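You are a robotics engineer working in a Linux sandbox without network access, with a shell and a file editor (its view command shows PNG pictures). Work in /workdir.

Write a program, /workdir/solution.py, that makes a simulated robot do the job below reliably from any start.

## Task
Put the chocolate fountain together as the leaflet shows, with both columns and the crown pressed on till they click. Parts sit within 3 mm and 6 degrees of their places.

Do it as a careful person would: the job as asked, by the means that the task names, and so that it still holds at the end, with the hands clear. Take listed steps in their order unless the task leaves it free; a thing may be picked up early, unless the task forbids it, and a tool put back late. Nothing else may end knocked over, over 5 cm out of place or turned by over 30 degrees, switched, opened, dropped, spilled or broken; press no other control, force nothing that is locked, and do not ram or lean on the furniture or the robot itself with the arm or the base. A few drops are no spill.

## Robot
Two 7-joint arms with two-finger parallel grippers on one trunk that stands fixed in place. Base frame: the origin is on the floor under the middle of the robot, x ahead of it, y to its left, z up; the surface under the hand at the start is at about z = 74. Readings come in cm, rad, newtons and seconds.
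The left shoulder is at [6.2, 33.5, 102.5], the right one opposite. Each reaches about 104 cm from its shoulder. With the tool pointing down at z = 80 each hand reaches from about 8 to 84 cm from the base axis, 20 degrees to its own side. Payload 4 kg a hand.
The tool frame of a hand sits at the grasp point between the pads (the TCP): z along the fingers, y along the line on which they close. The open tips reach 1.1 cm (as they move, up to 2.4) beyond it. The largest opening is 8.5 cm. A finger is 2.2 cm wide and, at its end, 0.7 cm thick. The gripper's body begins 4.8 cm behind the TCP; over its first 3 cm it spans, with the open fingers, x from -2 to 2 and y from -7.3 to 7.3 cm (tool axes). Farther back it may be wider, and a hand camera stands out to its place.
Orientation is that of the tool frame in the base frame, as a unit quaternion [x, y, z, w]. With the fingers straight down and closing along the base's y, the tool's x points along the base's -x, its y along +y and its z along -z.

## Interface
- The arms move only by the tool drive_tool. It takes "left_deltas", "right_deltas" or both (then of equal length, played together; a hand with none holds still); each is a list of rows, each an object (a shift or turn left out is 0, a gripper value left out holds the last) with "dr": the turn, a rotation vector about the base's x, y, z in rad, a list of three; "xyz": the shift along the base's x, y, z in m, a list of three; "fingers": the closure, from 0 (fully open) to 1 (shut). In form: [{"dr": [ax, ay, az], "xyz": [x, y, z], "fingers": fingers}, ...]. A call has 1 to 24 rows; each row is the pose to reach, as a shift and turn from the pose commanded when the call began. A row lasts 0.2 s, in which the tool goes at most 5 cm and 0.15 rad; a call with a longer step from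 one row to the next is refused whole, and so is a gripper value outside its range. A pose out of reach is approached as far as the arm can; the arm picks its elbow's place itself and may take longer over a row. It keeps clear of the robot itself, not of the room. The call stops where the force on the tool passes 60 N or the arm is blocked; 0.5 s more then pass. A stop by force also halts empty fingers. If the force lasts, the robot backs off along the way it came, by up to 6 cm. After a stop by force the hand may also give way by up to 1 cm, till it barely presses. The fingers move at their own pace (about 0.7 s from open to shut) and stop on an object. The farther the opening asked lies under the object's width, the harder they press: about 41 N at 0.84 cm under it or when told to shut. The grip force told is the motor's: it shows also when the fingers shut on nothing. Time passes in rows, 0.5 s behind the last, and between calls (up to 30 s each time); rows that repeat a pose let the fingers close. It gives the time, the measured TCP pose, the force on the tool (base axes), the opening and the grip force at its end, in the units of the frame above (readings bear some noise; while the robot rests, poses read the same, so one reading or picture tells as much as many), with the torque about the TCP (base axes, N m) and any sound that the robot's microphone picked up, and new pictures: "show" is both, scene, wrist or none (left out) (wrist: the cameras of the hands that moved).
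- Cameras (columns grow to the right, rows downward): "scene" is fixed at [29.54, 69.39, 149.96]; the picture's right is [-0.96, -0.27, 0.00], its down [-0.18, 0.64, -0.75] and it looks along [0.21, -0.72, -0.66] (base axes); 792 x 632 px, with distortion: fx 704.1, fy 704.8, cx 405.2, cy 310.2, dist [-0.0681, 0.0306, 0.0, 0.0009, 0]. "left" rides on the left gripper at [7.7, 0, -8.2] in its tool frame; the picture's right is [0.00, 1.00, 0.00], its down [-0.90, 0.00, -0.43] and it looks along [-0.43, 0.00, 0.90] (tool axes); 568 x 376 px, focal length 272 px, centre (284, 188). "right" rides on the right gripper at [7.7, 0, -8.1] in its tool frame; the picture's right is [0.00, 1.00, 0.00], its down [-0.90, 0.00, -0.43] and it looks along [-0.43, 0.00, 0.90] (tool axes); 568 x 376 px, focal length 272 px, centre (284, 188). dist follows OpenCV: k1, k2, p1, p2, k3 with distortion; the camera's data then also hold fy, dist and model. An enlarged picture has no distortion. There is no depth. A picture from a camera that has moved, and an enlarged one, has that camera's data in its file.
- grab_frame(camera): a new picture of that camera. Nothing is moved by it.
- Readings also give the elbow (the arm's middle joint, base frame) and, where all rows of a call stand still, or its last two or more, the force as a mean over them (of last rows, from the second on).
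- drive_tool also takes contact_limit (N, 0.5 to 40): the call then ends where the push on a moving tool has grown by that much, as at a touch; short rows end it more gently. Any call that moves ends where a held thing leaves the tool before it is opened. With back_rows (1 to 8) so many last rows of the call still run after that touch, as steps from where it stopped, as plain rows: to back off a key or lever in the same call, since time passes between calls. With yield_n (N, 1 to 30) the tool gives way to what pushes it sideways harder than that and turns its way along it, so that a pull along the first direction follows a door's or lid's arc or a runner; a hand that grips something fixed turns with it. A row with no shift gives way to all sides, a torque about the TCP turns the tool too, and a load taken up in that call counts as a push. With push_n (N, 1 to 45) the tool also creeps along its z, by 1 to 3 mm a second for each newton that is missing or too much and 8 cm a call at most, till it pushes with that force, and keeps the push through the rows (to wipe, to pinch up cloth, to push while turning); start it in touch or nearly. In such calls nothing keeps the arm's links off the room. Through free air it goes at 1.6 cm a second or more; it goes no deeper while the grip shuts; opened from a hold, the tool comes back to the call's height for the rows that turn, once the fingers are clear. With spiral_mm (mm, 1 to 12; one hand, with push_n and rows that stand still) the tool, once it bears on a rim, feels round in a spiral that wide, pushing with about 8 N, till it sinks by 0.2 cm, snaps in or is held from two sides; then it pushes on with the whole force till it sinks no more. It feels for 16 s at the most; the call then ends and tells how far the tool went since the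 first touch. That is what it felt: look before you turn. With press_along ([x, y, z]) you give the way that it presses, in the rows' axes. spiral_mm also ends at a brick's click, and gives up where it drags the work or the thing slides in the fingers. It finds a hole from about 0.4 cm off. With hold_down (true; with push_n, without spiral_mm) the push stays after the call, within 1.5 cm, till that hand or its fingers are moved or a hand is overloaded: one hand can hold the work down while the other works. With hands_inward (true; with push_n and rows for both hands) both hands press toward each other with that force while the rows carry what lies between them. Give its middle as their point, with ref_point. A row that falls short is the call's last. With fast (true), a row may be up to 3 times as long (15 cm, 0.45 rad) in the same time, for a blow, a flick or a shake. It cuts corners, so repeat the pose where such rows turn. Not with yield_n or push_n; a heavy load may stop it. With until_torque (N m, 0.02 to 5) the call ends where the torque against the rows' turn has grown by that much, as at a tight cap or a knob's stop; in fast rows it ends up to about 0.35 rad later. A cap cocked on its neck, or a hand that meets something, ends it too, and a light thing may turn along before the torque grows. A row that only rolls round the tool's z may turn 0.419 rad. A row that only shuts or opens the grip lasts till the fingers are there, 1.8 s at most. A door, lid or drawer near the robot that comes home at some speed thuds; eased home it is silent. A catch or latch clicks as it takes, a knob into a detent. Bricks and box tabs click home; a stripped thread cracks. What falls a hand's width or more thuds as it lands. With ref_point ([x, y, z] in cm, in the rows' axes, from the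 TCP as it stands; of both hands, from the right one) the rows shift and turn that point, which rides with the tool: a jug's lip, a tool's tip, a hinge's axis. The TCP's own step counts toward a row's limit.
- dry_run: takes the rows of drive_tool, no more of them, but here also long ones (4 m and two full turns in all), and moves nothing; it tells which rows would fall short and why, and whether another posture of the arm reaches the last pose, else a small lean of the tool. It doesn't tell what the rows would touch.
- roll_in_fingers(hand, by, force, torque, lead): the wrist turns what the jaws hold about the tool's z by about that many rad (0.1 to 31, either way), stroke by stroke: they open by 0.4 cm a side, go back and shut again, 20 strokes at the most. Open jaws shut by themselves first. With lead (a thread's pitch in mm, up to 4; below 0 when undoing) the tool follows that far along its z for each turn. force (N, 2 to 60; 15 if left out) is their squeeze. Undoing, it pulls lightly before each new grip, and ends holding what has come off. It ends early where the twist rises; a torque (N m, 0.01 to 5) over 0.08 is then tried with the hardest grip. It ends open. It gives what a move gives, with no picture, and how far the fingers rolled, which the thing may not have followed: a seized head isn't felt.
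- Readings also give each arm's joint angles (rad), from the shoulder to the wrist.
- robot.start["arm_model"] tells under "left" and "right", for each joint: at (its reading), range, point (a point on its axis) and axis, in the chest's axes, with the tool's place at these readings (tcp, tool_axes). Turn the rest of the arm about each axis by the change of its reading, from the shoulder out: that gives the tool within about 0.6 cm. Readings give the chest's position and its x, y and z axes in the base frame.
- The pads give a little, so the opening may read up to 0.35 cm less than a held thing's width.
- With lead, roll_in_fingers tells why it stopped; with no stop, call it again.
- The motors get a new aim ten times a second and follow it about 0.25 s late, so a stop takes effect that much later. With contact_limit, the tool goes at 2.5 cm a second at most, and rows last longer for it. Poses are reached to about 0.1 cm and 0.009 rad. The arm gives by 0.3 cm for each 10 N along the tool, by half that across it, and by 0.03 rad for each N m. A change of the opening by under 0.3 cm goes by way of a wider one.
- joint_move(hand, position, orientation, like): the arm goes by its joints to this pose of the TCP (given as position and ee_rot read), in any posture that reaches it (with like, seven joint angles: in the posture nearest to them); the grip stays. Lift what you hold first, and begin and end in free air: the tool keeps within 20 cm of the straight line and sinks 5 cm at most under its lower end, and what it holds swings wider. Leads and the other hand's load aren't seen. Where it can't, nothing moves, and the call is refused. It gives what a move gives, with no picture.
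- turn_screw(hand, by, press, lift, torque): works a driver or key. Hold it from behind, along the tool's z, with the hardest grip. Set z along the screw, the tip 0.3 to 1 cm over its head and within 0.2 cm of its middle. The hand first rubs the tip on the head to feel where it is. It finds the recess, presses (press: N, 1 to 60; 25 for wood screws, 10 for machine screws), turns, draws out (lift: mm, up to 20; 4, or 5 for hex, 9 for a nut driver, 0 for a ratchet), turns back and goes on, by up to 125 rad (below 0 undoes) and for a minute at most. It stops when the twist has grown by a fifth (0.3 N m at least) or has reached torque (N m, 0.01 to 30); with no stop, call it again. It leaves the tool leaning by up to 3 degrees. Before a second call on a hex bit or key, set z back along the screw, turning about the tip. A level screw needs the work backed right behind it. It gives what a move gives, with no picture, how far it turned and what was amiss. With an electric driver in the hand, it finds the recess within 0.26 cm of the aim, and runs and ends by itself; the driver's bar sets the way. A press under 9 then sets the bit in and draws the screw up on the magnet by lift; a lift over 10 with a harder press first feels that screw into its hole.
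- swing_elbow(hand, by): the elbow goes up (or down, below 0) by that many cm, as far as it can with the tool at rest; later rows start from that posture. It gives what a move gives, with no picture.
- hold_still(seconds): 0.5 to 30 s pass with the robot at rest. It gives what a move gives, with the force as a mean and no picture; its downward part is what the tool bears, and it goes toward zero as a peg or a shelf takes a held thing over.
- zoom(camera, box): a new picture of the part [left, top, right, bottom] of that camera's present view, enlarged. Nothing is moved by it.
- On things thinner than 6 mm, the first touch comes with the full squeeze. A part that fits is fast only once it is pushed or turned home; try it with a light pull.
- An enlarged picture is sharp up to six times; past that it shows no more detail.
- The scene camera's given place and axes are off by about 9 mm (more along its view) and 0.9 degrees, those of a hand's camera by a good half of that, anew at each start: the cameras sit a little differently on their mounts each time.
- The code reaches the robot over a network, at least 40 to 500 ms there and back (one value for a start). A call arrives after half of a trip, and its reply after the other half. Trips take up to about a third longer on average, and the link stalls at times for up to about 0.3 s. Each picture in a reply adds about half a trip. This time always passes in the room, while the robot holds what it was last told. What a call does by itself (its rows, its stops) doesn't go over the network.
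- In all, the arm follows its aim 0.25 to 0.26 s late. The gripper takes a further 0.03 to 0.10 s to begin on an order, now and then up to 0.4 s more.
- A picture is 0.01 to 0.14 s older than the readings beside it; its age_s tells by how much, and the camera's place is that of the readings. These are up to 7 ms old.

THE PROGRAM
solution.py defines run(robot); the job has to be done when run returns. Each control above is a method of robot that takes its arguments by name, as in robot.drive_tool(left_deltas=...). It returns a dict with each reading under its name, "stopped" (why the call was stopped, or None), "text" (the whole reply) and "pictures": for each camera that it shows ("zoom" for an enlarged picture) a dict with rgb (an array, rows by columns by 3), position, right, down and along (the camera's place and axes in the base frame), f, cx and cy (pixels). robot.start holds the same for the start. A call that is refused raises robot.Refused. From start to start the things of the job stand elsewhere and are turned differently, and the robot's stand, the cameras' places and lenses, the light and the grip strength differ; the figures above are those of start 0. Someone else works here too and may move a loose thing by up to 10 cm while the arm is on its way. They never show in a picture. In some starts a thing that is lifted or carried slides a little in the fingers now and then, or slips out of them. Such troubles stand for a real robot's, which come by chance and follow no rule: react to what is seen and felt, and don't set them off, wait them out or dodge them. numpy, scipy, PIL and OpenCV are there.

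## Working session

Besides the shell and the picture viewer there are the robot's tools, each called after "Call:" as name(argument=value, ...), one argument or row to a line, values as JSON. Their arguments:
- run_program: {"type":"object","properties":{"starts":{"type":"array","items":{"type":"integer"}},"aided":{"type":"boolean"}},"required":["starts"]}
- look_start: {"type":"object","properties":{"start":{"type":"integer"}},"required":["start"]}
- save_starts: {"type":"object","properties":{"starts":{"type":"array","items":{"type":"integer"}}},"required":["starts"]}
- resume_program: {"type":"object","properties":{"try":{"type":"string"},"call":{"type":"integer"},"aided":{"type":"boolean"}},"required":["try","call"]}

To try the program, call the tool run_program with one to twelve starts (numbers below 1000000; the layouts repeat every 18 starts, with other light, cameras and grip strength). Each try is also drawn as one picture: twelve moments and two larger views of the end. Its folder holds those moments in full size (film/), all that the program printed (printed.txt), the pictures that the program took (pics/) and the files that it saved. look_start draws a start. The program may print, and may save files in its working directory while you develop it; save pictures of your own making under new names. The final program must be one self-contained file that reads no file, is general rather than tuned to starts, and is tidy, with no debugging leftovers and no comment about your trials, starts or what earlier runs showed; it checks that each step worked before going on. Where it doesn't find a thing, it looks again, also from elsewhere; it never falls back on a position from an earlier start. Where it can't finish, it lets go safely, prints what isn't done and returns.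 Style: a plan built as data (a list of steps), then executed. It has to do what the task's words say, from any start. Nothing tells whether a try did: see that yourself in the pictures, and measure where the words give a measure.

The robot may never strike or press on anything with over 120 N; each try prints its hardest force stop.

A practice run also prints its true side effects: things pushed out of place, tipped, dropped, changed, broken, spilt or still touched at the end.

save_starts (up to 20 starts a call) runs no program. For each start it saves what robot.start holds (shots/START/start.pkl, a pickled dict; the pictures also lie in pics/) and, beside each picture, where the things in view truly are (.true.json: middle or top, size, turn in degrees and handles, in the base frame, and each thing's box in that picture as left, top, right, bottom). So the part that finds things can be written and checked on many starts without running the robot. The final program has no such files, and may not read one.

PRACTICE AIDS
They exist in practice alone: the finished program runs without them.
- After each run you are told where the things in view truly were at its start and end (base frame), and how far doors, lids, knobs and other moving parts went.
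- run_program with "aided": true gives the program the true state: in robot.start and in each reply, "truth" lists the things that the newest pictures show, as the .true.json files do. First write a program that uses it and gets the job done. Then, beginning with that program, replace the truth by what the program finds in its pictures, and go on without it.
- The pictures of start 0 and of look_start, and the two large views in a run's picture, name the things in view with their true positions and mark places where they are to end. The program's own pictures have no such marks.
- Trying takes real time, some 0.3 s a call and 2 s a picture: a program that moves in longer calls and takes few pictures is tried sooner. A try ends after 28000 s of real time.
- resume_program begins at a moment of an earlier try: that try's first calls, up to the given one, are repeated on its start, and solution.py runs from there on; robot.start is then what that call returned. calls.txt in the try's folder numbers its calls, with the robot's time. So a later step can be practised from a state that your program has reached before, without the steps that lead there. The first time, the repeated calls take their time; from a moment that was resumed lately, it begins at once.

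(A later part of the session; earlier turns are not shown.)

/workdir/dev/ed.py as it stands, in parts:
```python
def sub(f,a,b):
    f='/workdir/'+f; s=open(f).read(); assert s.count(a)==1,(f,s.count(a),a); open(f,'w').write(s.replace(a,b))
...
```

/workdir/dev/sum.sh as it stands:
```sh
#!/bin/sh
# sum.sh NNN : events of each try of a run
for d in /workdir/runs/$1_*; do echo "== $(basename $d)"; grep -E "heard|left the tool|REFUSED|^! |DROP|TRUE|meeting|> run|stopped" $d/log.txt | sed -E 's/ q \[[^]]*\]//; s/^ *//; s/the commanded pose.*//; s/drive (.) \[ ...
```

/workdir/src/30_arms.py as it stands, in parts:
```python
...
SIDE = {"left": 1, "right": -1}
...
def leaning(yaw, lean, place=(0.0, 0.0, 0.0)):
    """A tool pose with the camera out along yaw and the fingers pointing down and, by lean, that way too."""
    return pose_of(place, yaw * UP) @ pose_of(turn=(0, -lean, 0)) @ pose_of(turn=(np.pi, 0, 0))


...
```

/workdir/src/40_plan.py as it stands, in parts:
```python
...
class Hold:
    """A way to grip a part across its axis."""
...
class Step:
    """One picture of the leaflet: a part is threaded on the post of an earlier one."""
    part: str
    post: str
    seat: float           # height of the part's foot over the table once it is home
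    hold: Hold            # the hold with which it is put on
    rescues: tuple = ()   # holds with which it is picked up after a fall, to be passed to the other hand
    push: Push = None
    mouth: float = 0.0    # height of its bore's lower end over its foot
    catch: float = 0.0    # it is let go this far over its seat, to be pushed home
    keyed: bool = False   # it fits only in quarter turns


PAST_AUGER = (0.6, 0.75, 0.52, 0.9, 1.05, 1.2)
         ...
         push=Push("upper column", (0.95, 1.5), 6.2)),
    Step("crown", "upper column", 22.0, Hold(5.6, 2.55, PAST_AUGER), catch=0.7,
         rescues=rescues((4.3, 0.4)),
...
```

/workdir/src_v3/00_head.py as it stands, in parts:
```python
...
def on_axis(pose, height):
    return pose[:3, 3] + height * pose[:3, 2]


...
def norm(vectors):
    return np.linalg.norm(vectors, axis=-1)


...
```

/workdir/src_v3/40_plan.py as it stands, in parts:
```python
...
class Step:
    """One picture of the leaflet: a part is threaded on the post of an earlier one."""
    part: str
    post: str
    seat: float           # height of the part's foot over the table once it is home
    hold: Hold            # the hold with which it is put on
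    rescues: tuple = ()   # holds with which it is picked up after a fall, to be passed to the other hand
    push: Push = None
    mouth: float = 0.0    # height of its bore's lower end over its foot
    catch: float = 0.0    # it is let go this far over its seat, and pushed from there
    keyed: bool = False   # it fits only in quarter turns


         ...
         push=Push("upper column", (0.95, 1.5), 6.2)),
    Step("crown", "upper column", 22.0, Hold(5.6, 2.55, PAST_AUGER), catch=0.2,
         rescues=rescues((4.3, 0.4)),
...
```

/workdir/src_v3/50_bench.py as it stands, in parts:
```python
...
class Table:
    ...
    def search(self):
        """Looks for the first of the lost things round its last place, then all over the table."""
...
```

Call:
run_program(
  starts=[54,55,56,57,58,59,60,61,62,63],
  aided=true,
)

```text
start 54: the program ran to its end; ended at 912 s after 452 calls; force stops 0; side effects: none; picture: runs/034_start54/film.png
truly, at the start (base frame, cm): fountain base middle [65.1, -10.8, 79.1], turned -45.0 degrees; fountain basin middle [65.7, 11.1, 76.0], turned -88.0 degrees; fountain auger middle [48.7, 4.1, 82.7], turned -102.0 degrees; large fountain tier middle [69.5, -32.5, 75.6], turned 89.0 degrees; middle fountain tier middle [54.4, -36.0, 76.0], turned -100.0 degrees; small fountain tier middle [47.7, -18.4, 75.2], turned -130.0 degrees; lower fountain column middle [45.9, 20.4, 78.7], turned -171.0 degrees; upper fountain column middle [52.4, 31.8, 77.9], turned -158.0 degrees; fountain crown middle [74.5, -45.0, 75.3], turned 79.0 degrees; peg stand middle [48.7, 4.1, 75.4], turned -102.0 degrees
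truly, at the end (base frame, cm): fountain base middle [65.1, -10.8, 79.1], turned -45.0 degrees; fountain basin middle [65.3, -10.6, 83.0], turned -53.0 degrees; fountain auger middle [65.2, -10.6, 90.2], turned -134.0 degrees; large fountain tier middle [65.4, -10.7, 86.8], turned 119.0 degrees; middle fountain tier middle [65.4, -10.6, 92.0], turned -147.0 degrees; small fountain tier middle [65.3, -10.7, 94.4], turned -67.0 degrees; lower fountain column middle [65.3, -10.6, 86.2], turned 119.0 degrees; upper fountain column middle [65.3, -10.6, 93.3], turned 123.0 degrees; fountain crown middle [65.3, -10.6, 97.3], turned 74.0 degrees; toadstool biscuit middle [58.7, 49.5, 77.9], turned -90.0 degrees; wafer roll middle [53.7, 49.5, 76.3], turned -90.0 degrees; gingerbread roof panel middle [52.7, 64.8, 75.1], turned -90.0 degrees; short biscuit rack middle [61.2, 49.5, 75.0], turned -90.0 degrees; toadstool lock pin middle [59.8, -82.1, 77.0], turned -90.0 degrees
The fountain is together.

start 55: the program ran to its end; ended at 817 s after 401 calls; force stops 0; side effects: none; picture: runs/034_start55/film.png
truly, at the start (base frame, cm): fountain base middle [66.9, -2.2, 79.1], turned 163.0 degrees; fountain basin middle [66.8, 20.0, 76.0], turned -98.0 degrees; fountain auger middle [49.1, 8.8, 82.7], turned -76.0 degrees; large fountain tier middle [68.7, -25.3, 75.6], turned -110.0 degrees; middle fountain tier middle [50.2, -29.6, 76.0], turned 154.0 degrees; small fountain tier middle [48.5, -16.1, 75.2], turned 60.0 degrees; lower fountain column middle [47.1, 20.9, 78.7], turned 3.0 degrees; upper fountain column middle [57.7, 33.8, 77.9], turned 1.0 degrees; fountain crown middle [69.5, -40.9, 75.3], turned 97.0 degrees; peg stand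 middle [49.1, 8.8, 75.4], turned -76.0 degrees
truly, at the end (base frame, cm): fountain basin middle [66.8, -2.5, 83.0], turned -122.0 degrees; fountain auger middle [66.8, -2.5, 90.2], turned -107.0 degrees; large fountain tier middle [66.9, -2.5, 86.8], turned -78.0 degrees; middle fountain tier middle [66.8, -2.5, 92.0], turned -127.0 degrees; small fountain tier middle [66.8, -2.5, 94.4], turned 122.0 degrees; lower fountain column middle [66.8, -2.5, 86.2], turned -55.0 degrees; upper fountain column middle [66.8, -2.5, 93.3], turned 23.0 degrees; fountain crown middle [66.8, -2.5, 97.3], turned 92.0 degrees; toadstool lock pin middle [59.8, -77.1, 77.0], turned -90.0 degrees; pin block middle [59.8, -77.1, 75.7], turned -90.0 degrees
The fountain is together.

start 56: the program ran to its end; ended at 1239 s after 541 calls; force stops 0; side effects: none; picture: runs/034_start56/film.png
truly, at the start (base frame, cm): fountain base middle [61.8, 5.0, 79.1], turned 82.0 degrees; fountain basin middle [64.8, 30.4, 76.0], turned -89.0 degrees; fountain auger middle [48.4, 19.4, 82.7], turned -88.0 degrees; large fountain tier middle [68.2, -12.5, 75.6], turned -78.0 degrees; middle fountain tier middle [52.2, -19.1, 76.0], turned -90.0 degrees; small fountain tier middle [47.4, 1.8, 75.2], turned 89.0 degrees; lower fountain column middle [44.4, 38.2, 78.7], turned -133.0 degrees; upper fountain column middle [57.0, 46.0, 77.9], turned 47.0 degrees; fountain crown middle [67.8, -30.9, 75.3], turned 52.0 degrees; peg stand middle [48.4, 19.4, 75.4], turned -88.0 degrees
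truly, at the end (base frame, cm): fountain base middle [61.8, 5.0, 79.1], turned 82.0 degrees; fountain basin middle [61.6, 5.0, 83.0], turned -41.0 degrees; fountain auger middle [61.5, 5.1, 90.2], turned -99.0 degrees; large fountain tier middle [61.5, 5.0, 86.8], turned -112.0 degrees; middle fountain tier middle [61.6, 5.0, 92.0], turned -19.0 degrees; small fountain tier middle [61.5, 5.1, 94.4], turned 122.0 degrees; lower fountain column middle [61.6, 5.0, 86.2], turned -82.0 degrees; upper fountain column middle [61.6, 5.0, 93.3], turned 58.0 degrees; fountain crown middle [61.6, 5.0, 97.3], turned 101.0 degrees; toadstool biscuit middle [58.7, 64.5, 77.9], turned -90.0 degrees; toadstool lock pin middle [59.8, -67.1, 77.0], turned -90.0 degrees; wafer roll middle [53.7, 64.5, 76.3], turned -90.0 degrees; short fir biscuit middle [63.7, 64.5, 78.7], turned -90.0 degrees; pointed fir biscuit middle [68.7, 64.5, 79.5], turned -90.0 degrees; pin block middle [59.8, -67.1, 75.7], turned -90.0 degrees; short biscuit rack middle [61.2, 64.5, 75.0], turned -90.0 degrees
large tier: it slipped out of the fingers
crown: it slipped out of the fingers
The fountain is together.

start 57: the program ran to its end; ended at 1217 s after 589 calls; force stops 0; side effects: none; picture: runs/034_start57/film.png
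truly, at the start (base frame, cm): fountain base middle [61.4, 4.6, 79.1], turned -75.0 degrees; fountain basin middle [66.8, 28.7, 76.0], turned -175.0 degrees; fountain auger middle [50.8, 21.7, 82.7], turned -89.0 degrees; large fountain tier middle [67.1, -17.1, 75.6], turned -91.0 degrees; middle fountain tier middle [60.4, -32.7, 76.0], turned 178.0 degrees; small fountain tier middle [50.3, -19.2, 75.2], turned 146.0 degrees; lower fountain column middle [47.6, 44.7, 78.7], turned 166.0 degrees; upper fountain column middle [45.8, -1.7, 77.9], turned 5.0 degrees; fountain crown middle [73.3, -30.1, 75.3], turned -38.0 degrees; peg stand middle [50.8, 21.7, 75.4], turned -89.0 degrees
truly, at the end (base frame, cm): fountain base middle [61.4, 4.6, 79.1], turned -75.0 degrees; fountain basin middle [61.7, 4.6, 83.0], turned -138.0 degrees; fountain auger middle [61.7, 4.6, 90.2], turned -79.0 degrees; large fountain tier middle [61.8, 4.7, 86.8], turned -58.0 degrees; middle fountain tier middle [61.7, 4.6, 92.0], turned -106.0 degrees; small fountain tier middle [61.7, 4.6, 94.4], turned -143.0 degrees; lower fountain column middle [61.7, 4.6, 86.2], turned -173.0 degrees; upper fountain column middle [61.7, 4.6, 93.3], turned -12.0 degrees; fountain crown middle [61.7, 4.6, 97.3], turned 11.0 degrees; toadstool biscuit middle [58.7, 64.5, 77.9], turned -90.0 degrees; toadstool lock pin middle [59.8, -67.1, 77.0], turned -90.0 degrees; wafer roll middle [53.7, 64.5, 76.3], turned -90.0 degrees; short fir biscuit middle [63.7, 64.5, 78.7], turned -90.0 degrees; pointed fir biscuit middle [68.7, 64.5, 79.5], turned -90.0 degrees; pin block middle [59.8, -67.1, 75.7], turned -90.0 degrees; short biscuit rack middle [61.2, 64.5, 75.0], turned -90.0 degrees
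middle tier: it slipped out of the fingers
The fountain is together.

start 58: the program ran to its end; ended at 900 s after 439 calls; force stops 0; side effects: none; picture: runs/034_start58/film.png
truly, at the start (base frame, cm): fountain base middle [63.0, -1.0, 79.1], turned 167.0 degrees; fountain basin middle [62.2, 18.5, 76.0], turned -90.0 degrees; fountain auger middle [41.7, 12.7, 82.7], turned -95.0 degrees; large fountain tier middle [56.8, -20.6, 75.6], turned -175.0 degrees; middle fountain tier middle [51.1, -37.1, 76.0], turned 139.0 degrees; small fountain tier middle [43.7, -7.5, 75.2], turned -102.0 degrees; lower fountain column middle [44.4, 21.5, 78.7], turned 49.0 degrees; upper fountain column middle [47.9, 34.9, 77.9], turned 111.0 degrees; fountain crown middle [67.5, -32.8, 75.3], turned -161.0 degrees; peg stand middle [41.7, 12.7, 75.4], turned -95.0 degrees
truly, at the end (base frame, cm): fountain base middle [63.0, -1.0, 79.1], turned 167.0 degrees; fountain basin middle [63.0, -1.2, 83.0], turned -127.0 degrees; fountain auger middle [62.9, -1.2, 90.2], turned -104.0 degrees; large fountain tier middle [63.1, -1.3, 86.8], turned -131.0 degrees; middle fountain tier middle [63.1, -1.3, 92.0], turned 94.0 degrees; small fountain tier middle [63.0, -1.3, 94.4], turned -122.0 degrees; lower fountain column middle [63.0, -1.2, 86.2], turned -11.0 degrees; upper fountain column middle [63.0, -1.2, 93.3], turned 152.0 degrees; fountain crown middle [63.0, -1.2, 97.3], turned -110.0 degrees; toadstool lock pin middle [54.8, -77.1, 77.0], turned -90.0 degrees; pin block middle [54.8, -77.1, 75.7], turned -90.0 degrees
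crown: the crown isn't where it was
The fountain is together.

start 59: the program ran to its end; ended at 928 s after 461 calls; force stops 0; side effects: none; picture: runs/034_start59/film.png
truly, at the start (base frame, cm): fountain base middle [65.7, -1.2, 79.1], turned 107.0 degrees; fountain basin middle [81.5, 28.1, 76.0], turned -93.0 degrees; fountain auger middle [65.1, 26.5, 82.7], turned -80.0 degrees; large fountain tier middle [84.9, -14.4, 75.6], turned -95.0 degrees; middle fountain tier middle [67.3, -19.1, 76.0], turned -87.0 degrees; small fountain tier middle [84.5, 3.8, 75.2], turned -129.0 degrees; lower fountain column middle [59.5, 35.3, 78.7], turned 94.0 degrees; upper fountain column middle [74.5, 47.5, 77.9], turned 55.0 degrees; fountain crown middle [70.6, -34.0, 75.3], turned 62.0 degrees; peg stand middle [65.1, 26.5, 75.4], turned -80.0 degrees
truly, at the end (base frame, cm): fountain base middle [65.7, -1.2, 79.1], turned 107.0 degrees; fountain basin middle [65.5, -1.3, 83.0], turned -74.0 degrees; fountain auger middle [65.5, -1.3, 90.2], turned -71.0 degrees; large fountain tier middle [65.6, -1.3, 86.8], turned -93.0 degrees; middle fountain tier middle [65.5, -1.3, 92.0], turned -114.0 degrees; small fountain tier middle [65.5, -1.3, 94.4], turned -84.0 degrees; lower fountain column middle [65.5, -1.3, 86.2], turned 112.0 degrees; upper fountain column middle [65.5, -1.3, 93.3], turned -7.0 degrees; fountain crown middle [65.5, -1.3, 97.3], turned 52.0 degrees
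upper column: the upper column isn't where it was
The fountain is together.

start 60: the program ran to its end; ended at 810 s after 412 calls; force stops 0; side effects: none; picture: runs/034_start60/film.png
truly, at the start (base frame, cm): fountain base middle [62.9, 12.2, 79.1], turned -82.0 degrees; fountain basin middle [66.6, 35.5, 76.0], turned -86.0 degrees; fountain auger middle [48.8, 30.5, 82.7], turned -97.0 degrees; large fountain tier middle [67.8, -6.9, 75.6], turned -108.0 degrees; middle fountain tier middle [61.4, -23.1, 76.0], turned 3.0 degrees; small fountain tier middle [48.9, -5.0, 75.2], turned 3.0 degrees; lower fountain column middle [47.8, 22.0, 78.7], turned 122.0 degrees; upper fountain column middle [46.5, 45.2, 77.9], turned 37.0 degrees; fountain crown middle [74.7, -26.7, 75.3], turned 54.0 degrees; peg stand middle [48.8, 30.5, 75.4], turned -97.0 degrees; fountain leaflet middle [88.6, 12.0, 87.3], turned -90.0 degrees
truly, at the end (base frame, cm): fountain base middle [62.9, 12.2, 79.1], turned -82.0 degrees; fountain basin middle [63.2, 12.2, 83.0], turned -44.0 degrees; fountain auger middle [63.2, 12.2, 90.2], turned -82.0 degrees; large fountain tier middle [63.3, 12.2, 86.8], turned -100.0 degrees; middle fountain tier middle [63.2, 12.2, 92.0], turned 69.0 degrees; small fountain tier middle [63.2, 12.2, 94.4], turned -5.0 degrees; lower fountain column middle [63.2, 12.2, 86.2], turned 85.0 degrees; upper fountain column middle [63.2, 12.2, 93.3], turned 71.0 degrees; fountain crown middle [63.2, 12.2, 97.3], turned 107.0 degrees; toadstool lock pin middle [59.8, -62.1, 77.0], turned -90.0 degrees; toadstool biscuit middle [58.7, 69.5, 77.9], turned -90.0 degrees; wafer roll middle [53.7, 69.5, 76.3], turned -90.0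 degrees; short fir biscuit middle [63.7, 69.5, 78.7], turned -90.0 degrees; pin block middle [59.8, -62.1, 75.7], turned -90.0 degrees; pointed fir biscuit middle [68.7, 69.5, 79.5], turned -90.0 degrees; short biscuit rack middle [61.2, 69.5, 75.0], turned -90.0 degrees
The fountain is together.

start 61: the program ran to its end; ended at 905 s after 461 calls; force stops 0; side effects: none; picture: runs/034_start61/film.png
truly, at the start (base frame, cm): fountain base middle [47.7, -1.9, 79.1], turned -87.0 degrees; fountain basin middle [52.1, 22.3, 76.0], turned -93.0 degrees; fountain auger middle [31.3, 13.1, 82.7], turned -91.0 degrees; large fountain tier middle [51.9, -22.7, 75.6], turned 87.0 degrees; middle fountain tier middle [35.0, -29.6, 76.0], turned -135.0 degrees; small fountain tier middle [27.6, 2.2, 75.2], turned -138.0 degrees; lower fountain column middle [38.4, 42.4, 78.7], turned 45.0 degrees; upper fountain column middle [34.8, 25.8, 77.9], turned 5.0 degrees; fountain crown middle [66.2, -32.7, 75.3], turned -14.0 degrees; peg stand middle [31.3, 13.1, 75.4], turned -91.0 degrees; fountain leaflet middle [73.1, 2.5, 87.3], turned -90.0 degrees
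truly, at the end (base frame, cm): fountain base middle [47.7, -1.9, 79.1], turned -87.0 degrees; fountain basin middle [48.0, -2.0, 83.0], turned -152.0 degrees; fountain auger middle [47.9, -1.9, 90.2], turned -177.0 degrees; large fountain tier middle [48.1, -2.0, 86.8], turned 25.0 degrees; middle fountain tier middle [47.9, -2.0, 92.0], turned -23.0 degrees; small fountain tier middle [47.9, -2.0, 94.4], turned -106.0 degrees; lower fountain column middle [48.0, -2.0, 86.2], turned 115.0 degrees; upper fountain column middle [48.0, -2.0, 93.3], turned -96.0 degrees; fountain crown middle [48.0, -2.0, 97.3], turned 44.0 degrees; pointed fir biscuit middle [53.7, 54.5, 79.5], turned -90.0 degrees; short fir biscuit middle [48.7, 54.5, 78.7], turned -90.0 degrees; toadstool biscuit middle [43.7, 54.5, 77.9], turned -90.0 degrees; short biscuit rack middle [46.2, 54.5, 75.0], turned -90.0 degrees; wafer roll middle [38.7, 54.5, 76.3], turned -90.0 degrees; toadstool lock pin middle [44.8, -77.1, 77.0], turned -90.0 degrees; gingerbread roof panel middle [53.7, 69.8, 75.1], turned -90.0 degrees
lower column: it slipped out of the fingers
The fountain is together.

start 62: the program ran to its end; ended at 713 s after 393 calls; force stops 0; side effects: none; picture: runs/034_start62/film.png
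truly, at the start (base frame, cm): fountain base middle [58.2, -7.2, 79.1], turned -176.0 degrees; fountain basin middle [60.7, 18.4, 76.0], turned 86.0 degrees; fountain auger middle [42.6, 5.9, 82.7], turned -95.0 degrees; large fountain tier middle [59.9, -31.6, 75.6], turned 136.0 degrees; middle fountain tier middle [42.0, -31.9, 76.0], turned -136.0 degrees; small fountain tier middle [41.1, -7.0, 75.2], turned -24.0 degrees; lower fountain column middle [41.7, 16.0, 78.7], turned 28.0 degrees; upper fountain column middle [46.1, 28.2, 77.9], turned 78.0 degrees; fountain crown middle [54.4, -45.9, 75.3], turned 27.0 degrees; peg stand middle [42.6, 5.9, 75.4], turned -95.0 degrees; fountain leaflet middle [82.3, -16.3, 87.3], turned -87.0 degrees
truly, at the end (base frame, cm): fountain base middle [58.2, -7.2, 79.1], turned -176.0 degrees; fountain basin middle [58.3, -7.5, 83.0], turned 45.0 degrees; fountain auger middle [58.3, -7.4, 90.2], turned -86.0 degrees; large fountain tier middle [58.3, -7.5, 86.8], turned -179.0 degrees; middle fountain tier middle [58.3, -7.4, 92.0], turned -51.0 degrees; small fountain tier middle [58.3, -7.5, 94.4], turned -34.0 degrees; lower fountain column middle [58.3, -7.5, 86.2], turned 5.0 degrees; upper fountain column middle [58.3, -7.5, 93.3], turned -10.0 degrees; fountain crown middle [58.3, -7.5, 97.3], turned 2.0 degrees; toadstool biscuit middle [53.7, 49.5, 77.9], turned -90.0 degrees; short fir biscuit middle [58.7, 49.5, 78.7], turned -90.0 degrees; pointed fir biscuit middle [63.7, 49.5, 79.5], turned -90.0 degrees; wafer roll middle [48.7, 49.5, 76.3], turned -90.0 degrees; gingerbread roof panel middle [47.7, 64.8, 75.1], turned -90.0 degrees; short biscuit rack middle [56.2, 49.5, 75.0], turned -90.0 degrees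; toadstool lock pin middle [54.8, -82.1, 77.0], turned -90.0 degrees
small tier: it isn't between the fingers
small tier: the small tier isn't where it was
The fountain is together.

start 63: the program ran to its end; ended at 1309 s after 619 calls; force stops 0; side effects: none; picture: runs/034_start63/film.png
truly, at the start (base frame, cm): fountain base middle [54.8, 3.9, 79.1], turned 77.0 degrees; fountain basin middle [57.7, 29.4, 76.0], turned -168.0 degrees; fountain auger middle [36.8, 5.0, 82.7], turned -88.0 degrees; large fountain tier middle [56.2, -24.3, 75.6], turned -85.0 degrees; middle fountain tier middle [43.9, -40.5, 76.0], turned -7.0 degrees; small fountain tier middle [39.4, -25.6, 75.2], turned 16.0 degrees; lower fountain column middle [37.8, -8.6, 78.7], turned 41.0 degrees; upper fountain column middle [32.5, 24.3, 77.9], turned -43.0 degrees; fountain crown middle [68.4, -38.5, 75.3], turned 60.0 degrees; peg stand middle [36.8, 5.0, 75.4], turned -88.0 degrees; fountain leaflet middle [77.9, -6.0, 87.3], turned -88.0 degrees
truly, at the end (base frame, cm): fountain base middle [54.8, 3.9, 79.1], turned 77.0 degrees; fountain basin middle [54.6, 3.9, 83.0], turned 137.0 degrees; fountain auger middle [54.5, 3.9, 90.2], turned -107.0 degrees; large fountain tier middle [54.6, 3.9, 86.8], turned -26.0 degrees; middle fountain tier middle [54.5, 3.9, 92.0], turned -53.0 degrees; small fountain tier middle [54.6, 4.0, 94.4], turned 114.0 degrees; lower fountain column middle [54.6, 3.9, 86.2], turned 48.0 degrees; upper fountain column middle [54.6, 3.9, 93.3], turned -132.0 degrees; fountain crown middle [54.6, 3.9, 97.3], turned 57.0 degrees; short fir biscuit middle [53.7, 54.5, 78.7], turned -90.0 degrees; toadstool biscuit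 middle [48.7, 54.5, 77.9], turned -90.0 degrees; pointed fir biscuit middle [58.7, 54.5, 79.5], turned -90.0 degrees; wafer roll middle [43.7, 54.5, 76.3], turned -90.0 degrees; toadstool lock pin middle [49.8, -77.1, 77.0], turned -90.0 degrees; short biscuit rack middle [51.2, 54.5, 75.0], turned -90.0 degrees; pin block middle [49.8, -77.1, 75.7], turned -90.0 degrees
basin: it slipped out of the fingers
auger: the robot refused joint_move
auger: the robot refused joint_move
auger: the robot refused joint_move
The fountain is together.
```

```bash
cd /workdir; sed -i 's/ | a touch in row[^|]*//' /dev/null; dev/sum.sh 034 | grep -v "REFUSED drive_tool Trouble('it slipped" | grep . | sed -E 's/ \| a touch in row ([0-9]+)[^|]*/ t\1 /' | cut -c1-140; grep -h "clicks" runs/034*/log.txt | sort | uniq -c
```

```text
== 034_start54
bas aug low (snap#184) lar upp 
   #274 r [ 64.36 -10.54  94.51] F [ 1.2 -0.1 -1. ] w 4.160 g 11 t15 | heard: snap, pop
(snap#275) mid 
   #306 r [ 64.34 -10.72  96.83] F [ 0.4  0.1 -1. ] w 4.240 g 36 | heard: pop
(snap#340) sma cro 
   #416 r [ 65.23 -10.74 102.04] F [ 0.1 -0.7  0.2] w 4.730 g 0 t13 | heard: snap, pop
(snap#443) 
== 034_start55
bas aug low (snap#175) lar upp (snap#252) mid sma cro 
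   #361 r [ 66.67  -2.61 102.02] F [ 0.9 -0.5 -0.4] w 4.680 g 0 t15 | heard: snap, pop
(snap#391) 
== 034_start56
bas aug low (snap#179) lar 
   ! run Trouble('it slipped out of the fingers')
lar 
   #263 r [60.72  4.68 90.4 ] F [-0.3  0.2 -0.6] w 4.210 g 40 | heard: pop
(snap#264) upp (snap#305) mid 
   #342 r [61.03  4.79 96.74] F [-0.4  0.6 -0.8] w 4.170 g 41 | heard: pop
(snap#379) sma cro 
   ! run Trouble('it slipped out of the fingers')
cro 
   #500 l [ 61.43   5.09 101.99] F [ 0.7  0.3 -0.6] w 4.710 g 0 t14 | heard: snap, pop
(snap#529) 
== 034_start57
bas aug low (snap#167) lar upp 
   #257 l [60.77  4.69 94.61] F [-0.7  0.1  0.5] w 3.830 g 0 t14 | heard: snap, pop
(snap#281) mid 
   ! run Trouble('it slipped out of the fingers')
mid 
   #358 r [61.24  4.25 96.82] F [ 0.1 -0.9 -1.2] w 4.150 g 44 | heard: pop
(snap#395) sma 
   #431 r [61.21  4.33 97.11] F [-0.8  0.2  2.6] w 4.210 g 45 | heard: pop
(snap#490) cro 
   #545 l [ 61.62   4.76 102.03] F [ 0.9 -0.8 -0.4] w 4.670 g 0 t16 | heard: snap, pop
(snap#578) 
== 034_start58
bas aug low (snap#176) lar upp 
   #259 l [62.22 -1.06 94.51] F [ 0.7 -0.5  0.5] w 3.820 g 0 t15 | heard: snap, pop
(snap#279) mid sma cro 
   ! run Trouble("the crown isn't where it was")
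cro 
   #399 r [ 62.95  -1.26 101.94] F [-0.5  0.  -0.5] w 4.680 g 0 t16 | heard: snap, pop
(snap#429) 
== 034_start59
bas aug low (snap#175) lar upp 
   ! run Trouble("the upper column isn't where it was")
upp 
   #270 r [64.67 -1.34 94.47] F [-0.2 -0.3 -2.6] w 4.170 g 11 t15 | heard: snap, pop
(snap#271) mid sma 
   #332 l [64.6  -1.06 97.09] F [-0.9 -1.7  1. ] w 4.150 g 34 | heard: pop
(snap#366) cro 
   #422 r [ 65.42  -1.1  102.04] F [ 0.2 -0.8 -0.9] w 4.710 g 0 t15 | heard: snap, pop
(snap#451) 
== 034_start60
bas aug low (snap#174) lar upp (snap#253) mid sma cro 
   #371 l [ 63.06  12.18 101.99] F [-0.2  1.  -0.2] w 4.680 g 0 t15 | heard: snap, pop
(snap#404) 
== 034_start61
bas aug low 
   ! run Trouble('it slipped out of the fingers')
low (snap#223) lar upp (snap#309) mid sma cro 
   #418 r [ 47.67  -2.   102.11] F [0.1 0.2 0.6] w 4.730 g 0 t13 | heard: snap, pop
   #450 l [41.22 -2.58 87.3 ] F [-1.  -1.   0.6] w 0.010 g 31 | heard: snap | r24 TOUCH
== 034_start62
bas aug low (snap#172) lar upp (snap#257) mid sma 
   ! run Trouble("it isn't between the fingers")
sma 
   ! run Trouble("the small tier isn't where it was")
sma cro (snap#386) 
== 034_start63
bas 
   ! run Trouble('it slipped out of the fingers')
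bas aug 
   REFUSED joint_move Trouble('the robot refused joint_move')
   ! run Trouble('the robot refused joint_move')
aug 
   REFUSED joint_move Trouble('the robot refused joint_move')
   ! run Trouble('the robot refused joint_move')
aug 
   REFUSED joint_move Trouble('the robot refused joint_move')
   ! run Trouble('the robot refused joint_move')
aug low (snap#270) lar upp 
   #353 l [53.68  3.72 94.7 ] F [ 0.1  0.2 -0.6] w 3.870 g 0 t13 | heard: snap | r24 the held thing left the tool; 
mid 
   #394 r [53.94  3.81 96.96] F [-0.7  0.4 -1.1] w 4.140 g 32 | heard: pop
(snap#430) sma 
   #471 r [53.88  3.72 97.14] F [ 0.8 -0.5  0.2] w 4.300 g 32 | heard: pop
   #499 l [54.5   3.92 97.  ] F [ 0.  -0.3 -0.3] w 6.200 g 0 t20 | r24 the held thing left the tool; 
(snap#512) cro 
   #554 r [ 53.95   3.67 100.05] F [ 0.6 -0.1 -0.5] w 5.560 g 32 | heard: pop
(snap#569) (snap#605) 
     10 clicks 1 1 False
     10 clicks 1 2 False
     17 clicks 2 2 False
      9 clicks 2 3 False
     10 clicks 3 3 Falsesed: couldn't edit /dev/null: not a regular file
```

```bash
cd /workdir && cp src_v3/30_arms.py src_v3/40_plan.py src_v3/60_job.py src/ && python3 - <<'E'
exec(open('dev/ed.py').read())
f='src/40_plan.py'
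sub(f,'Hold(5.6, 2.55, PAST_AUGER), catch=0.2','Hold(5.6, 2.55, PAST_AUGER), catch=0.7')
sub(f,'    catch: float = 0.0    # it is let go this far over its seat, and pushed from there','    catch: float = 0.0    # it is let go this far over its seat, to be pushed home')
E
n=$(grep -n "REFUSED joint" runs/034_start63/log.txt | head -1 | cut -d: -f1); sed -n "$((n-12)),$((n+50))p" runs/034_start63/log.txt | grep -v "confirm\|grab\|zoom\|^ *[!<]" | sed 's/^ *//' | cut -c1-260; grep -c "joint" runs/03[134]*/log.txt | tr '\n' ' ' | sed 's/runs.//g; s/.log.txt//g'
```

```text
spindle <[54.57  3.95 73.99]y76.5t0.0 324/411=0.77>
> examine auger [36.83  4.98 75.4 ]y0.0t0.0
#123 drive l [0.   0.   3.96]  -> [48.72  6.6  97.05]y-22.9t148.5 F [ 0.5  0.6 -0.6] w 8.470 g 0
#124 drive l [-20.02   7.72  10.38]  -> [ 28.73  14.22 107.5 ]y-49.2t142.5 F [ 0.4  0.  -0.2] w 8.470 g 0 q [-0.36 -0.53 -0.34  2.29 -0.79  1.04  1.19]
#127 drive l [ 3.86 -7.93 -3.1 ]  -> [ 32.65   6.37 104.17]y-17.1t160.0 F [ 0.4 -0.5 -1. ] w 8.470 g 0 q [-0.96 -0.58 -1.23  1.93 -0.61  1.11  0.18]
#128 swing l [] {by:7.359} -> [ 32.61   6.36 104.18]y-17.1t160.0 F [-0.4  0.   0.8] w 8.470 g 0 q [-0.78 -0.13 -1.55  1.93  0.04  0.91 -0.52]
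#131 drive l [-10.23  -5.85  -5.3 ]  -> [23.6   1.69 99.07]y10.7t133.8 F [-0.7  0.5  0.7] w 8.470 g 0 q [-1.22 -0.42 -2.7   1.9   0.64  1.2  -2.08] | left hand out of reach, approached as far as the arm can: row 14 (row 14: the arm would meet the robot's body;
#132 drive l [ 0.    0.   11.93]  -> [ 23.64   1.8  110.97]y10.7t134.0 F [-1.3  0.1 -0.6] w 8.470 g 0
REFUSED joint_move Trouble('the robot refused joint_move')
> let_go
> run auger
> approach
> measure_spindle
#133 drive l [ 24.97   4.67 -13.97]  -> [48.39  6.29 97.08]y-22.7t148.5 F [-0.3  1.4 -0.1] w 8.470 g 0 q [-2.31 -0.25 -2.82  2.01  0.02  0.35 -0.16]
#134 drive l [ 0.    0.   13.92]  -> [ 48.41   6.44 110.78]y-22.7t148.2 F [ 0.6 -1.  -0.2] w 8.470 g 0
#135 joint l []  -> [ 48.6    6.5  110.99]y-22.9t148.4 F [-0.1 -0.7  0.2] w 8.470 g 0 q [ 0.57  0.09 -0.06  1.71  0.18  0.81 -0.32]
#136 drive l [  0.01  -0.02 -15.9 ] {contact_limit:6} -> [48.59  6.42 95.05]y-22.8t148.4 F [0.  0.3 0. ] w 8.470 g 0
#137 drive l [ 0.   -0.   -1.99] {contact_limit:6} -> [48.63  6.47 93.13]y-22.8t148.4 F [ 0.1 -0.1 -0.5] w 8.470 g 0
spindle <[54.58  3.96 73.99]y76.5t0.0 331/409=0.79>
> examine auger [36.83  4.98 75.4 ]y0.0t0.0
#140 drive l [ 0.   -0.    3.87]  -> [48.59  6.62 96.97]y-22.8t148.4 F [0.2 0.2 0.6] w 8.470 g 0
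#141 drive l [-19.89   7.7   10.46]  -> [ 28.84  14.11 107.51]y-48.9t142.6 F [-0.7 -0.5  0.3] w 8.470 g 0 q [ 0.04 -0.47 -0.17  2.29 -0.61  0.86  0.93]
#144 drive l [ 3.75 -7.82 -3.11]  -> [ 32.56   6.33 104.42]y-17.3t160.2 F [0.8 0.3 0.4] w 8.470 g 0 q [-0.78 -0.15 -1.54  1.92  0.02  0.93 -0.49]
#147 drive l [-10.18  -5.82  -5.54]  -> [23.49  1.73 98.75]y10.9t133.3 F [-0.4 -0.8 -0.7] w 8.470 g 0 q [-1.24 -0.41 -2.75  1.92  0.67  1.2  -2.12] | left hand out of reach, approached as far as the arm can: row 14 (row 14: the arm would meet the robot's body;
#148 drive l [ 0.    0.   12.25]  -> [ 23.62   1.75 110.71]y11.0t133.6 F [0.4 1.2 0.2] w 8.470 g 0
REFUSED joint_move Trouble('the robot refused joint_move')
> let_go
> run auger
> approach
> measure_spindle
#149 drive l [ 24.99   4.73 -13.71]  -> [48.3   6.52 97.43]y-22.9t148.2 F [0.1 0.1 0.5] w 8.470 g 0 q [-2.29 -0.24 -2.81  2.02  0.    0.35 -0.14]
#150 drive l [ 0.    0.   13.57]  -> [ 48.51   6.43 110.74]y-22.7t148.2 F [-0.6 -0.4 -0.2] w 8.470 g 0
#151 joint l []  -> [ 48.57   6.47 111.03]y-22.9t148.6 F [-0.6  0.3  0. ] w 8.470 g 0 q [ 0.58  0.09 -0.05  1.7   0.17  0.82 -0.31]
#152 drive l [  0.04   0.01 -15.93] {contact_limit:6} -> [48.61  6.57 94.98]y-22.9t148.6 F [-0.3 -0.3  0.6] w 8.470 g 0
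#153 drive l [ 0.    0.   -1.99] {contact_limit:6} -> [48.67  6.53 93.08]y-22.9t148.6 F [-0.3  0.3 -0.2] w 8.470 g 0
spindle <[54.56  3.97 73.99]y76.5t0.0 334/409=0.80>
> examine auger [36.83  4.98 75.4 ]y0.0t0.0
#156 drive l [ 0.   -0.    3.92]  -> [48.52  6.52 97.01]y-22.7t148.6 F [-0.5  0.1 -0.3] w 8.470 g 0
#157 drive l [-19.82   7.8   10.42]  -> [ 28.7   14.38 107.4 ]y-49.3t142.5 F [-1.1 -1.1  0.5] w 8.470 g 0 q [-0.18 -0.51 -0.27  2.29 -0.72  0.95  1.09]
031_start36:2 031_start37:3 031_start38:2 031_start39:2 031_start40:2 031_start41:2 031_start42:4 031_start43:4 031_start44:2 031_start45:4 031_start46:2 031_start47:5 033_start36:2 033_start41:2 033_start48:2 033_start49:4 033_start50:7 033_start51:5 033_start52:2 033_start53:2 034_start54:2 034_start55:2 034_start56:3 034_start57:2 034_start58:2 034_start59:2 034_start60:3 034_start61:5 034_start62:2 034_start63:21 
```

```bash
cd /workdir && cat > dev/t17.py <<'E'
exec(open('/workdir/dev/common.py').read())
import re
rows=[]
for d in sorted(glob.glob('/workdir/runs/03[0134]_*')):
    ctx=''
    for l in open(d+'/log.txt'):
        if l.strip().startswith('>'): ctx=l.split()[1]
        m=re.search(r'#(\d+) (drive|joint) (.) .*-> \[(.*?)\]y(.*?)t(.*?) .* w (.*?) g (\d+)(?: q \[(.*?)\])?',l)
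        if m:
            p=np.array(m[4].split(),float); T=leaning(np.radians(float(m[5])),np.pi-np.radians(float(m[6])),p); w=on_axis(T,-31)*[1,SIDE['left' if m[3]=='l' else 'right'],1]
            q=np.array(m[9].split(),float) if m[9] else None
            rows.append((norm(w[:2]),'body' in l,w,d[-11:],m[1],ctx,q))
            if m[2]=='joint' and int(m[1])>8: print(d[-11:],m[1],ctx,'load' if int(m[8])>5 else '',w.round(),[r[6][2] for r in rows[-4:-1] if r[6] is not None][-1:])
            if 'out of reach' in l: print('   OOR',d[-11:],m[1],ctx,w.round(),l.split('arm can:')[1][:90].strip())
print([(round(r[0]),r[1],r[5]) for r in sorted(rows,key=lambda r:r[0])[:60:2]])
E
python3 dev/t17.py | sed 's/np.float64//g' | cut -c1-900
```

```text
   OOR 030_start10 241 examine [ 42.   3. 126.] row 6 (row 6: joint 6 at its end (1 is at the shoulder); short by 0.6 cm and 0.07 rad)
030_start10 244 examine  [ 36.  25. 122.] [(-0.22)]
   OOR 030_start10 267 examine [ 41.   4. 125.] row 8 (row 8: joint 6 at its end (1 is at the shoulder); short by 0.6 cm and 0.07 rad)
030_start10 270 examine  [ 36.  27. 121.] [(-0.53)]
030_start10 614 search  [ 38.  56. 137.] [(1.73)]
   OOR 030_start14 140 examine [ 50.   6. 126.] row 7 (row 7: joint 6 at its end (1 is at the shoulder); short by 0.9 cm and 0.07 rad)
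   OOR 030_start14 157 examine [ 50.   7. 125.] row 9 (row 9: joint 6 at its end (1 is at the shoulder); short by 0.6 cm and 0.035 rad)
030_start14 160 examine  [ 42.  21. 125.] [(-0.57)]
   OOR 030_start14 161 examine [ 42.  21. 125.] row 1 (row 1: joint 4, 6 at its end (1 is at the shoulder); short by 1.0 cm and 0.0 rad)
   OOR 030_start14 164 examine [ 42.  21. 125.] row 1 (row 1: joint 4, 6 at its end (1 is at the shoulder); short by 1.0 cm and 0.0 rad)
   OOR 030_start14 165 examine [ 42.  21. 125.] row 1 (row 1: joint 4, 6 at its end (1 is at the shoulder); short by 1.0 cm and 0.0 rad)
   OOR 030_start14 167 close_in [ 42.  21. 125.] row 1 (row 1: joint 4, 6 at its end (1 is at the shoulder); short by 1.0 cm and 0.0 rad)
   OOR 030_start14 168 close_in [ 42.  21. 125.] row 1 (row 1: joint 4, 6 at its end (1 is at the shoulder); short by 1.0 cm and 0.0 rad)
   OOR 030_start14 169 close_in [ 42.  21. 124.] row 1 (row 1: joint 4, 6 at its end (1 is at the shoulder); short by 2.3 cm and 0.0 rad)
   OOR 030_start14 177 examine [ 43.  28. 107.] row 1 (row 1: joint 4, 6 at its end (1 is at the shoulder); short by 2.0 cm and 0.0 rad)
   OOR 030_start14 224 examine [ 48.   4. 126.] row 5 (row 5: joint 6 at its end (1 is at the shoulder); short by 0.5 cm and 0.052 rad)
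030_start14 227 examine  [ 37.  15. 120.] [(-0.23)]
   OOR 030_start15 75 examine [ 19.  29. 123.] row 12 (row 12: joint 4 at its end (1 is at the shoulder); short by 1.5 cm and 0.052 rad)
030_start15 77 examine  [ 15.  33. 136.] [(0.05)]
   OOR 030_start15 85 examine [  1.   2. 119.] row 2 (row 2: the arm would meet the robot's body; short by 0.4 cm and 0.035 rad)
030_start15 168 hand_over  [ 57.   7. 132.] [(2.05)]
030_start15 430 examine  [ 56.  47. 133.] [(2.14)]
030_start15 526 examine  [ 42.  56. 137.] [(1.56)]
031_start37 300 search  [ 37.  56. 137.] [(1.33)]
031_start42 30 survey  [ 22.  18. 132.] [(1.89)]
031_start42 87 examine  [ 39.  33. 141.] [(-1.68)]
   OOR 031_start43 95 examine [  9.  25. 125.] row 4 (row 4: joint 4 at its end (1 is at the shoulder); short by 0.9 cm and 0.017 rad)
031_start43 97 examine  [ 23.   8. 141.] [(-0.31)]
031_start45 37 measure_spindle  [ 35.  52. 142.] [(2.37)]
031_start45 81 examine  [ 16.  29. 136.] [(-2.54)]
031_start47 31 survey  [ 23.  18. 132.] [(1.59)]
031_start47 236 search  [ 30.  59. 137.] [(1.2)]
031_start47 256 approach  [ 35.   7. 137.] [(-1.76)]
   OOR 033_start49 95 examine [ 10.  25. 125.] row 4 (row 4: joint 4 at its end (1 is at the shoulder); short by 0.6 cm and 0.0 rad)
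033_start49 98 examine  [ 24.  13. 141.] [(-0.42)]
033_start50 37 measure_spindle  [ 35.  52. 142.] [(2.29)]
033_start50 272 search  [ 30.  54. 137.] [(1.23)]
033_start50 278 examine  [ 26.  63. 133.] []
033_start50 296 approach  [ 34.  11. 137.] [(-1.35)]
033_start50 408 search  [ 35.  54. 136.] [(1.55)]
033_start51 37 measure_spindle  [ 35.  52. 142.] [(2.4)]
   OOR 033_start51 79 examine [ 19.  32. 123.] row 12 (row 12: joint 4 at its end (1 is at the shoulder); short by 1.5 cm and 0.052 rad)
033_start51 81 examine  [ 15.  33. 136.] [(-0.1)]
   OOR 033_start51 89 examine [  1.   2. 119.] row 2 (row 2: the arm would meet the robot's body; short by 0.5 cm and 0.035 rad)
034_start56 441 search  [ 25.  38. 132.] [(-1.98)]
034_start60 89 examine  [ 39.  33. 141.] [(-1.74)]
   OOR 034_start61 95 examine [  9.  25. 125.] row 4 (row 4: joint 4 at its end (1 is at the shoulder); short by 0.7 cm and 0.0 rad)
034_start61 97 examine  [ 23.   8. 141.] [(-0.29)]
034_start61 172 search  [ 30.  61. 137.] [(1.33)]
034_start63 37 measure_spindle  [ 35.  52. 142.] [(2.38)]
034_start63 79 examine  [ 27.  29. 136.] [(2.38)]
   OOR 034_start63 131 examine [  2.  -2. 121.] row 14 (row 14: the arm would meet the robot's body; short by 0.6 cm and 0.035 rad)
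034_start63 135 measure_spindle  [ 34.  13. 137.] [(-2.82)]
   OOR 034_start63 147 examine [  1.  -3. 120.] row 14 (row 14: the arm would meet the robot's body; short by 0.4 cm and 0.035 rad)
034_start63 151 measure_spindle  [ 34.  13. 137.] [(-2.81)]
   OOR 034_start63 164 examine [  2.  -3. 120.] row 14 (row 14: the arm would meet the robot's body; short by 0.5 cm and 0.035 rad)
034_start63 168 measure_spindle  [ 34.  13. 137.] [(-2.55)]
034_start63 177 examine  [ 16.  28. 136.] [(-2.54)]
034_start63 285 approach  [ 41.   9. 137.] [(2.19)]
[(2, True, 'examine'), (3, False, 'examine'), (3, False, 'examine'), (3, False, 'examine'), (4, False, 'examine'), (6, False, 'examine'), (6, False, 'examine'), (7, False, 'examine'), (7, False, 'examine'), (8, False, 'check'), (8, False, 'check'), (8, False, 'check'), (9, False, 'check'), (9, False, 'check'), (9, False, 'check'), (9, False, 'check'), (9, False, 'check'), (10, False, 'examine'), (10, False, 'examine'), (10, False, 'examine'), (10, False, 'approach'), (10, False, 'approach'), (11, False, 'approach'), (11, False, 'approach'), (11, False, 'approach'), (11, False, 'approach'), (11, False, 'examine'), (11, False, 'examine'), (12, False, 'examine'), (12, False, 'examine')]
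```

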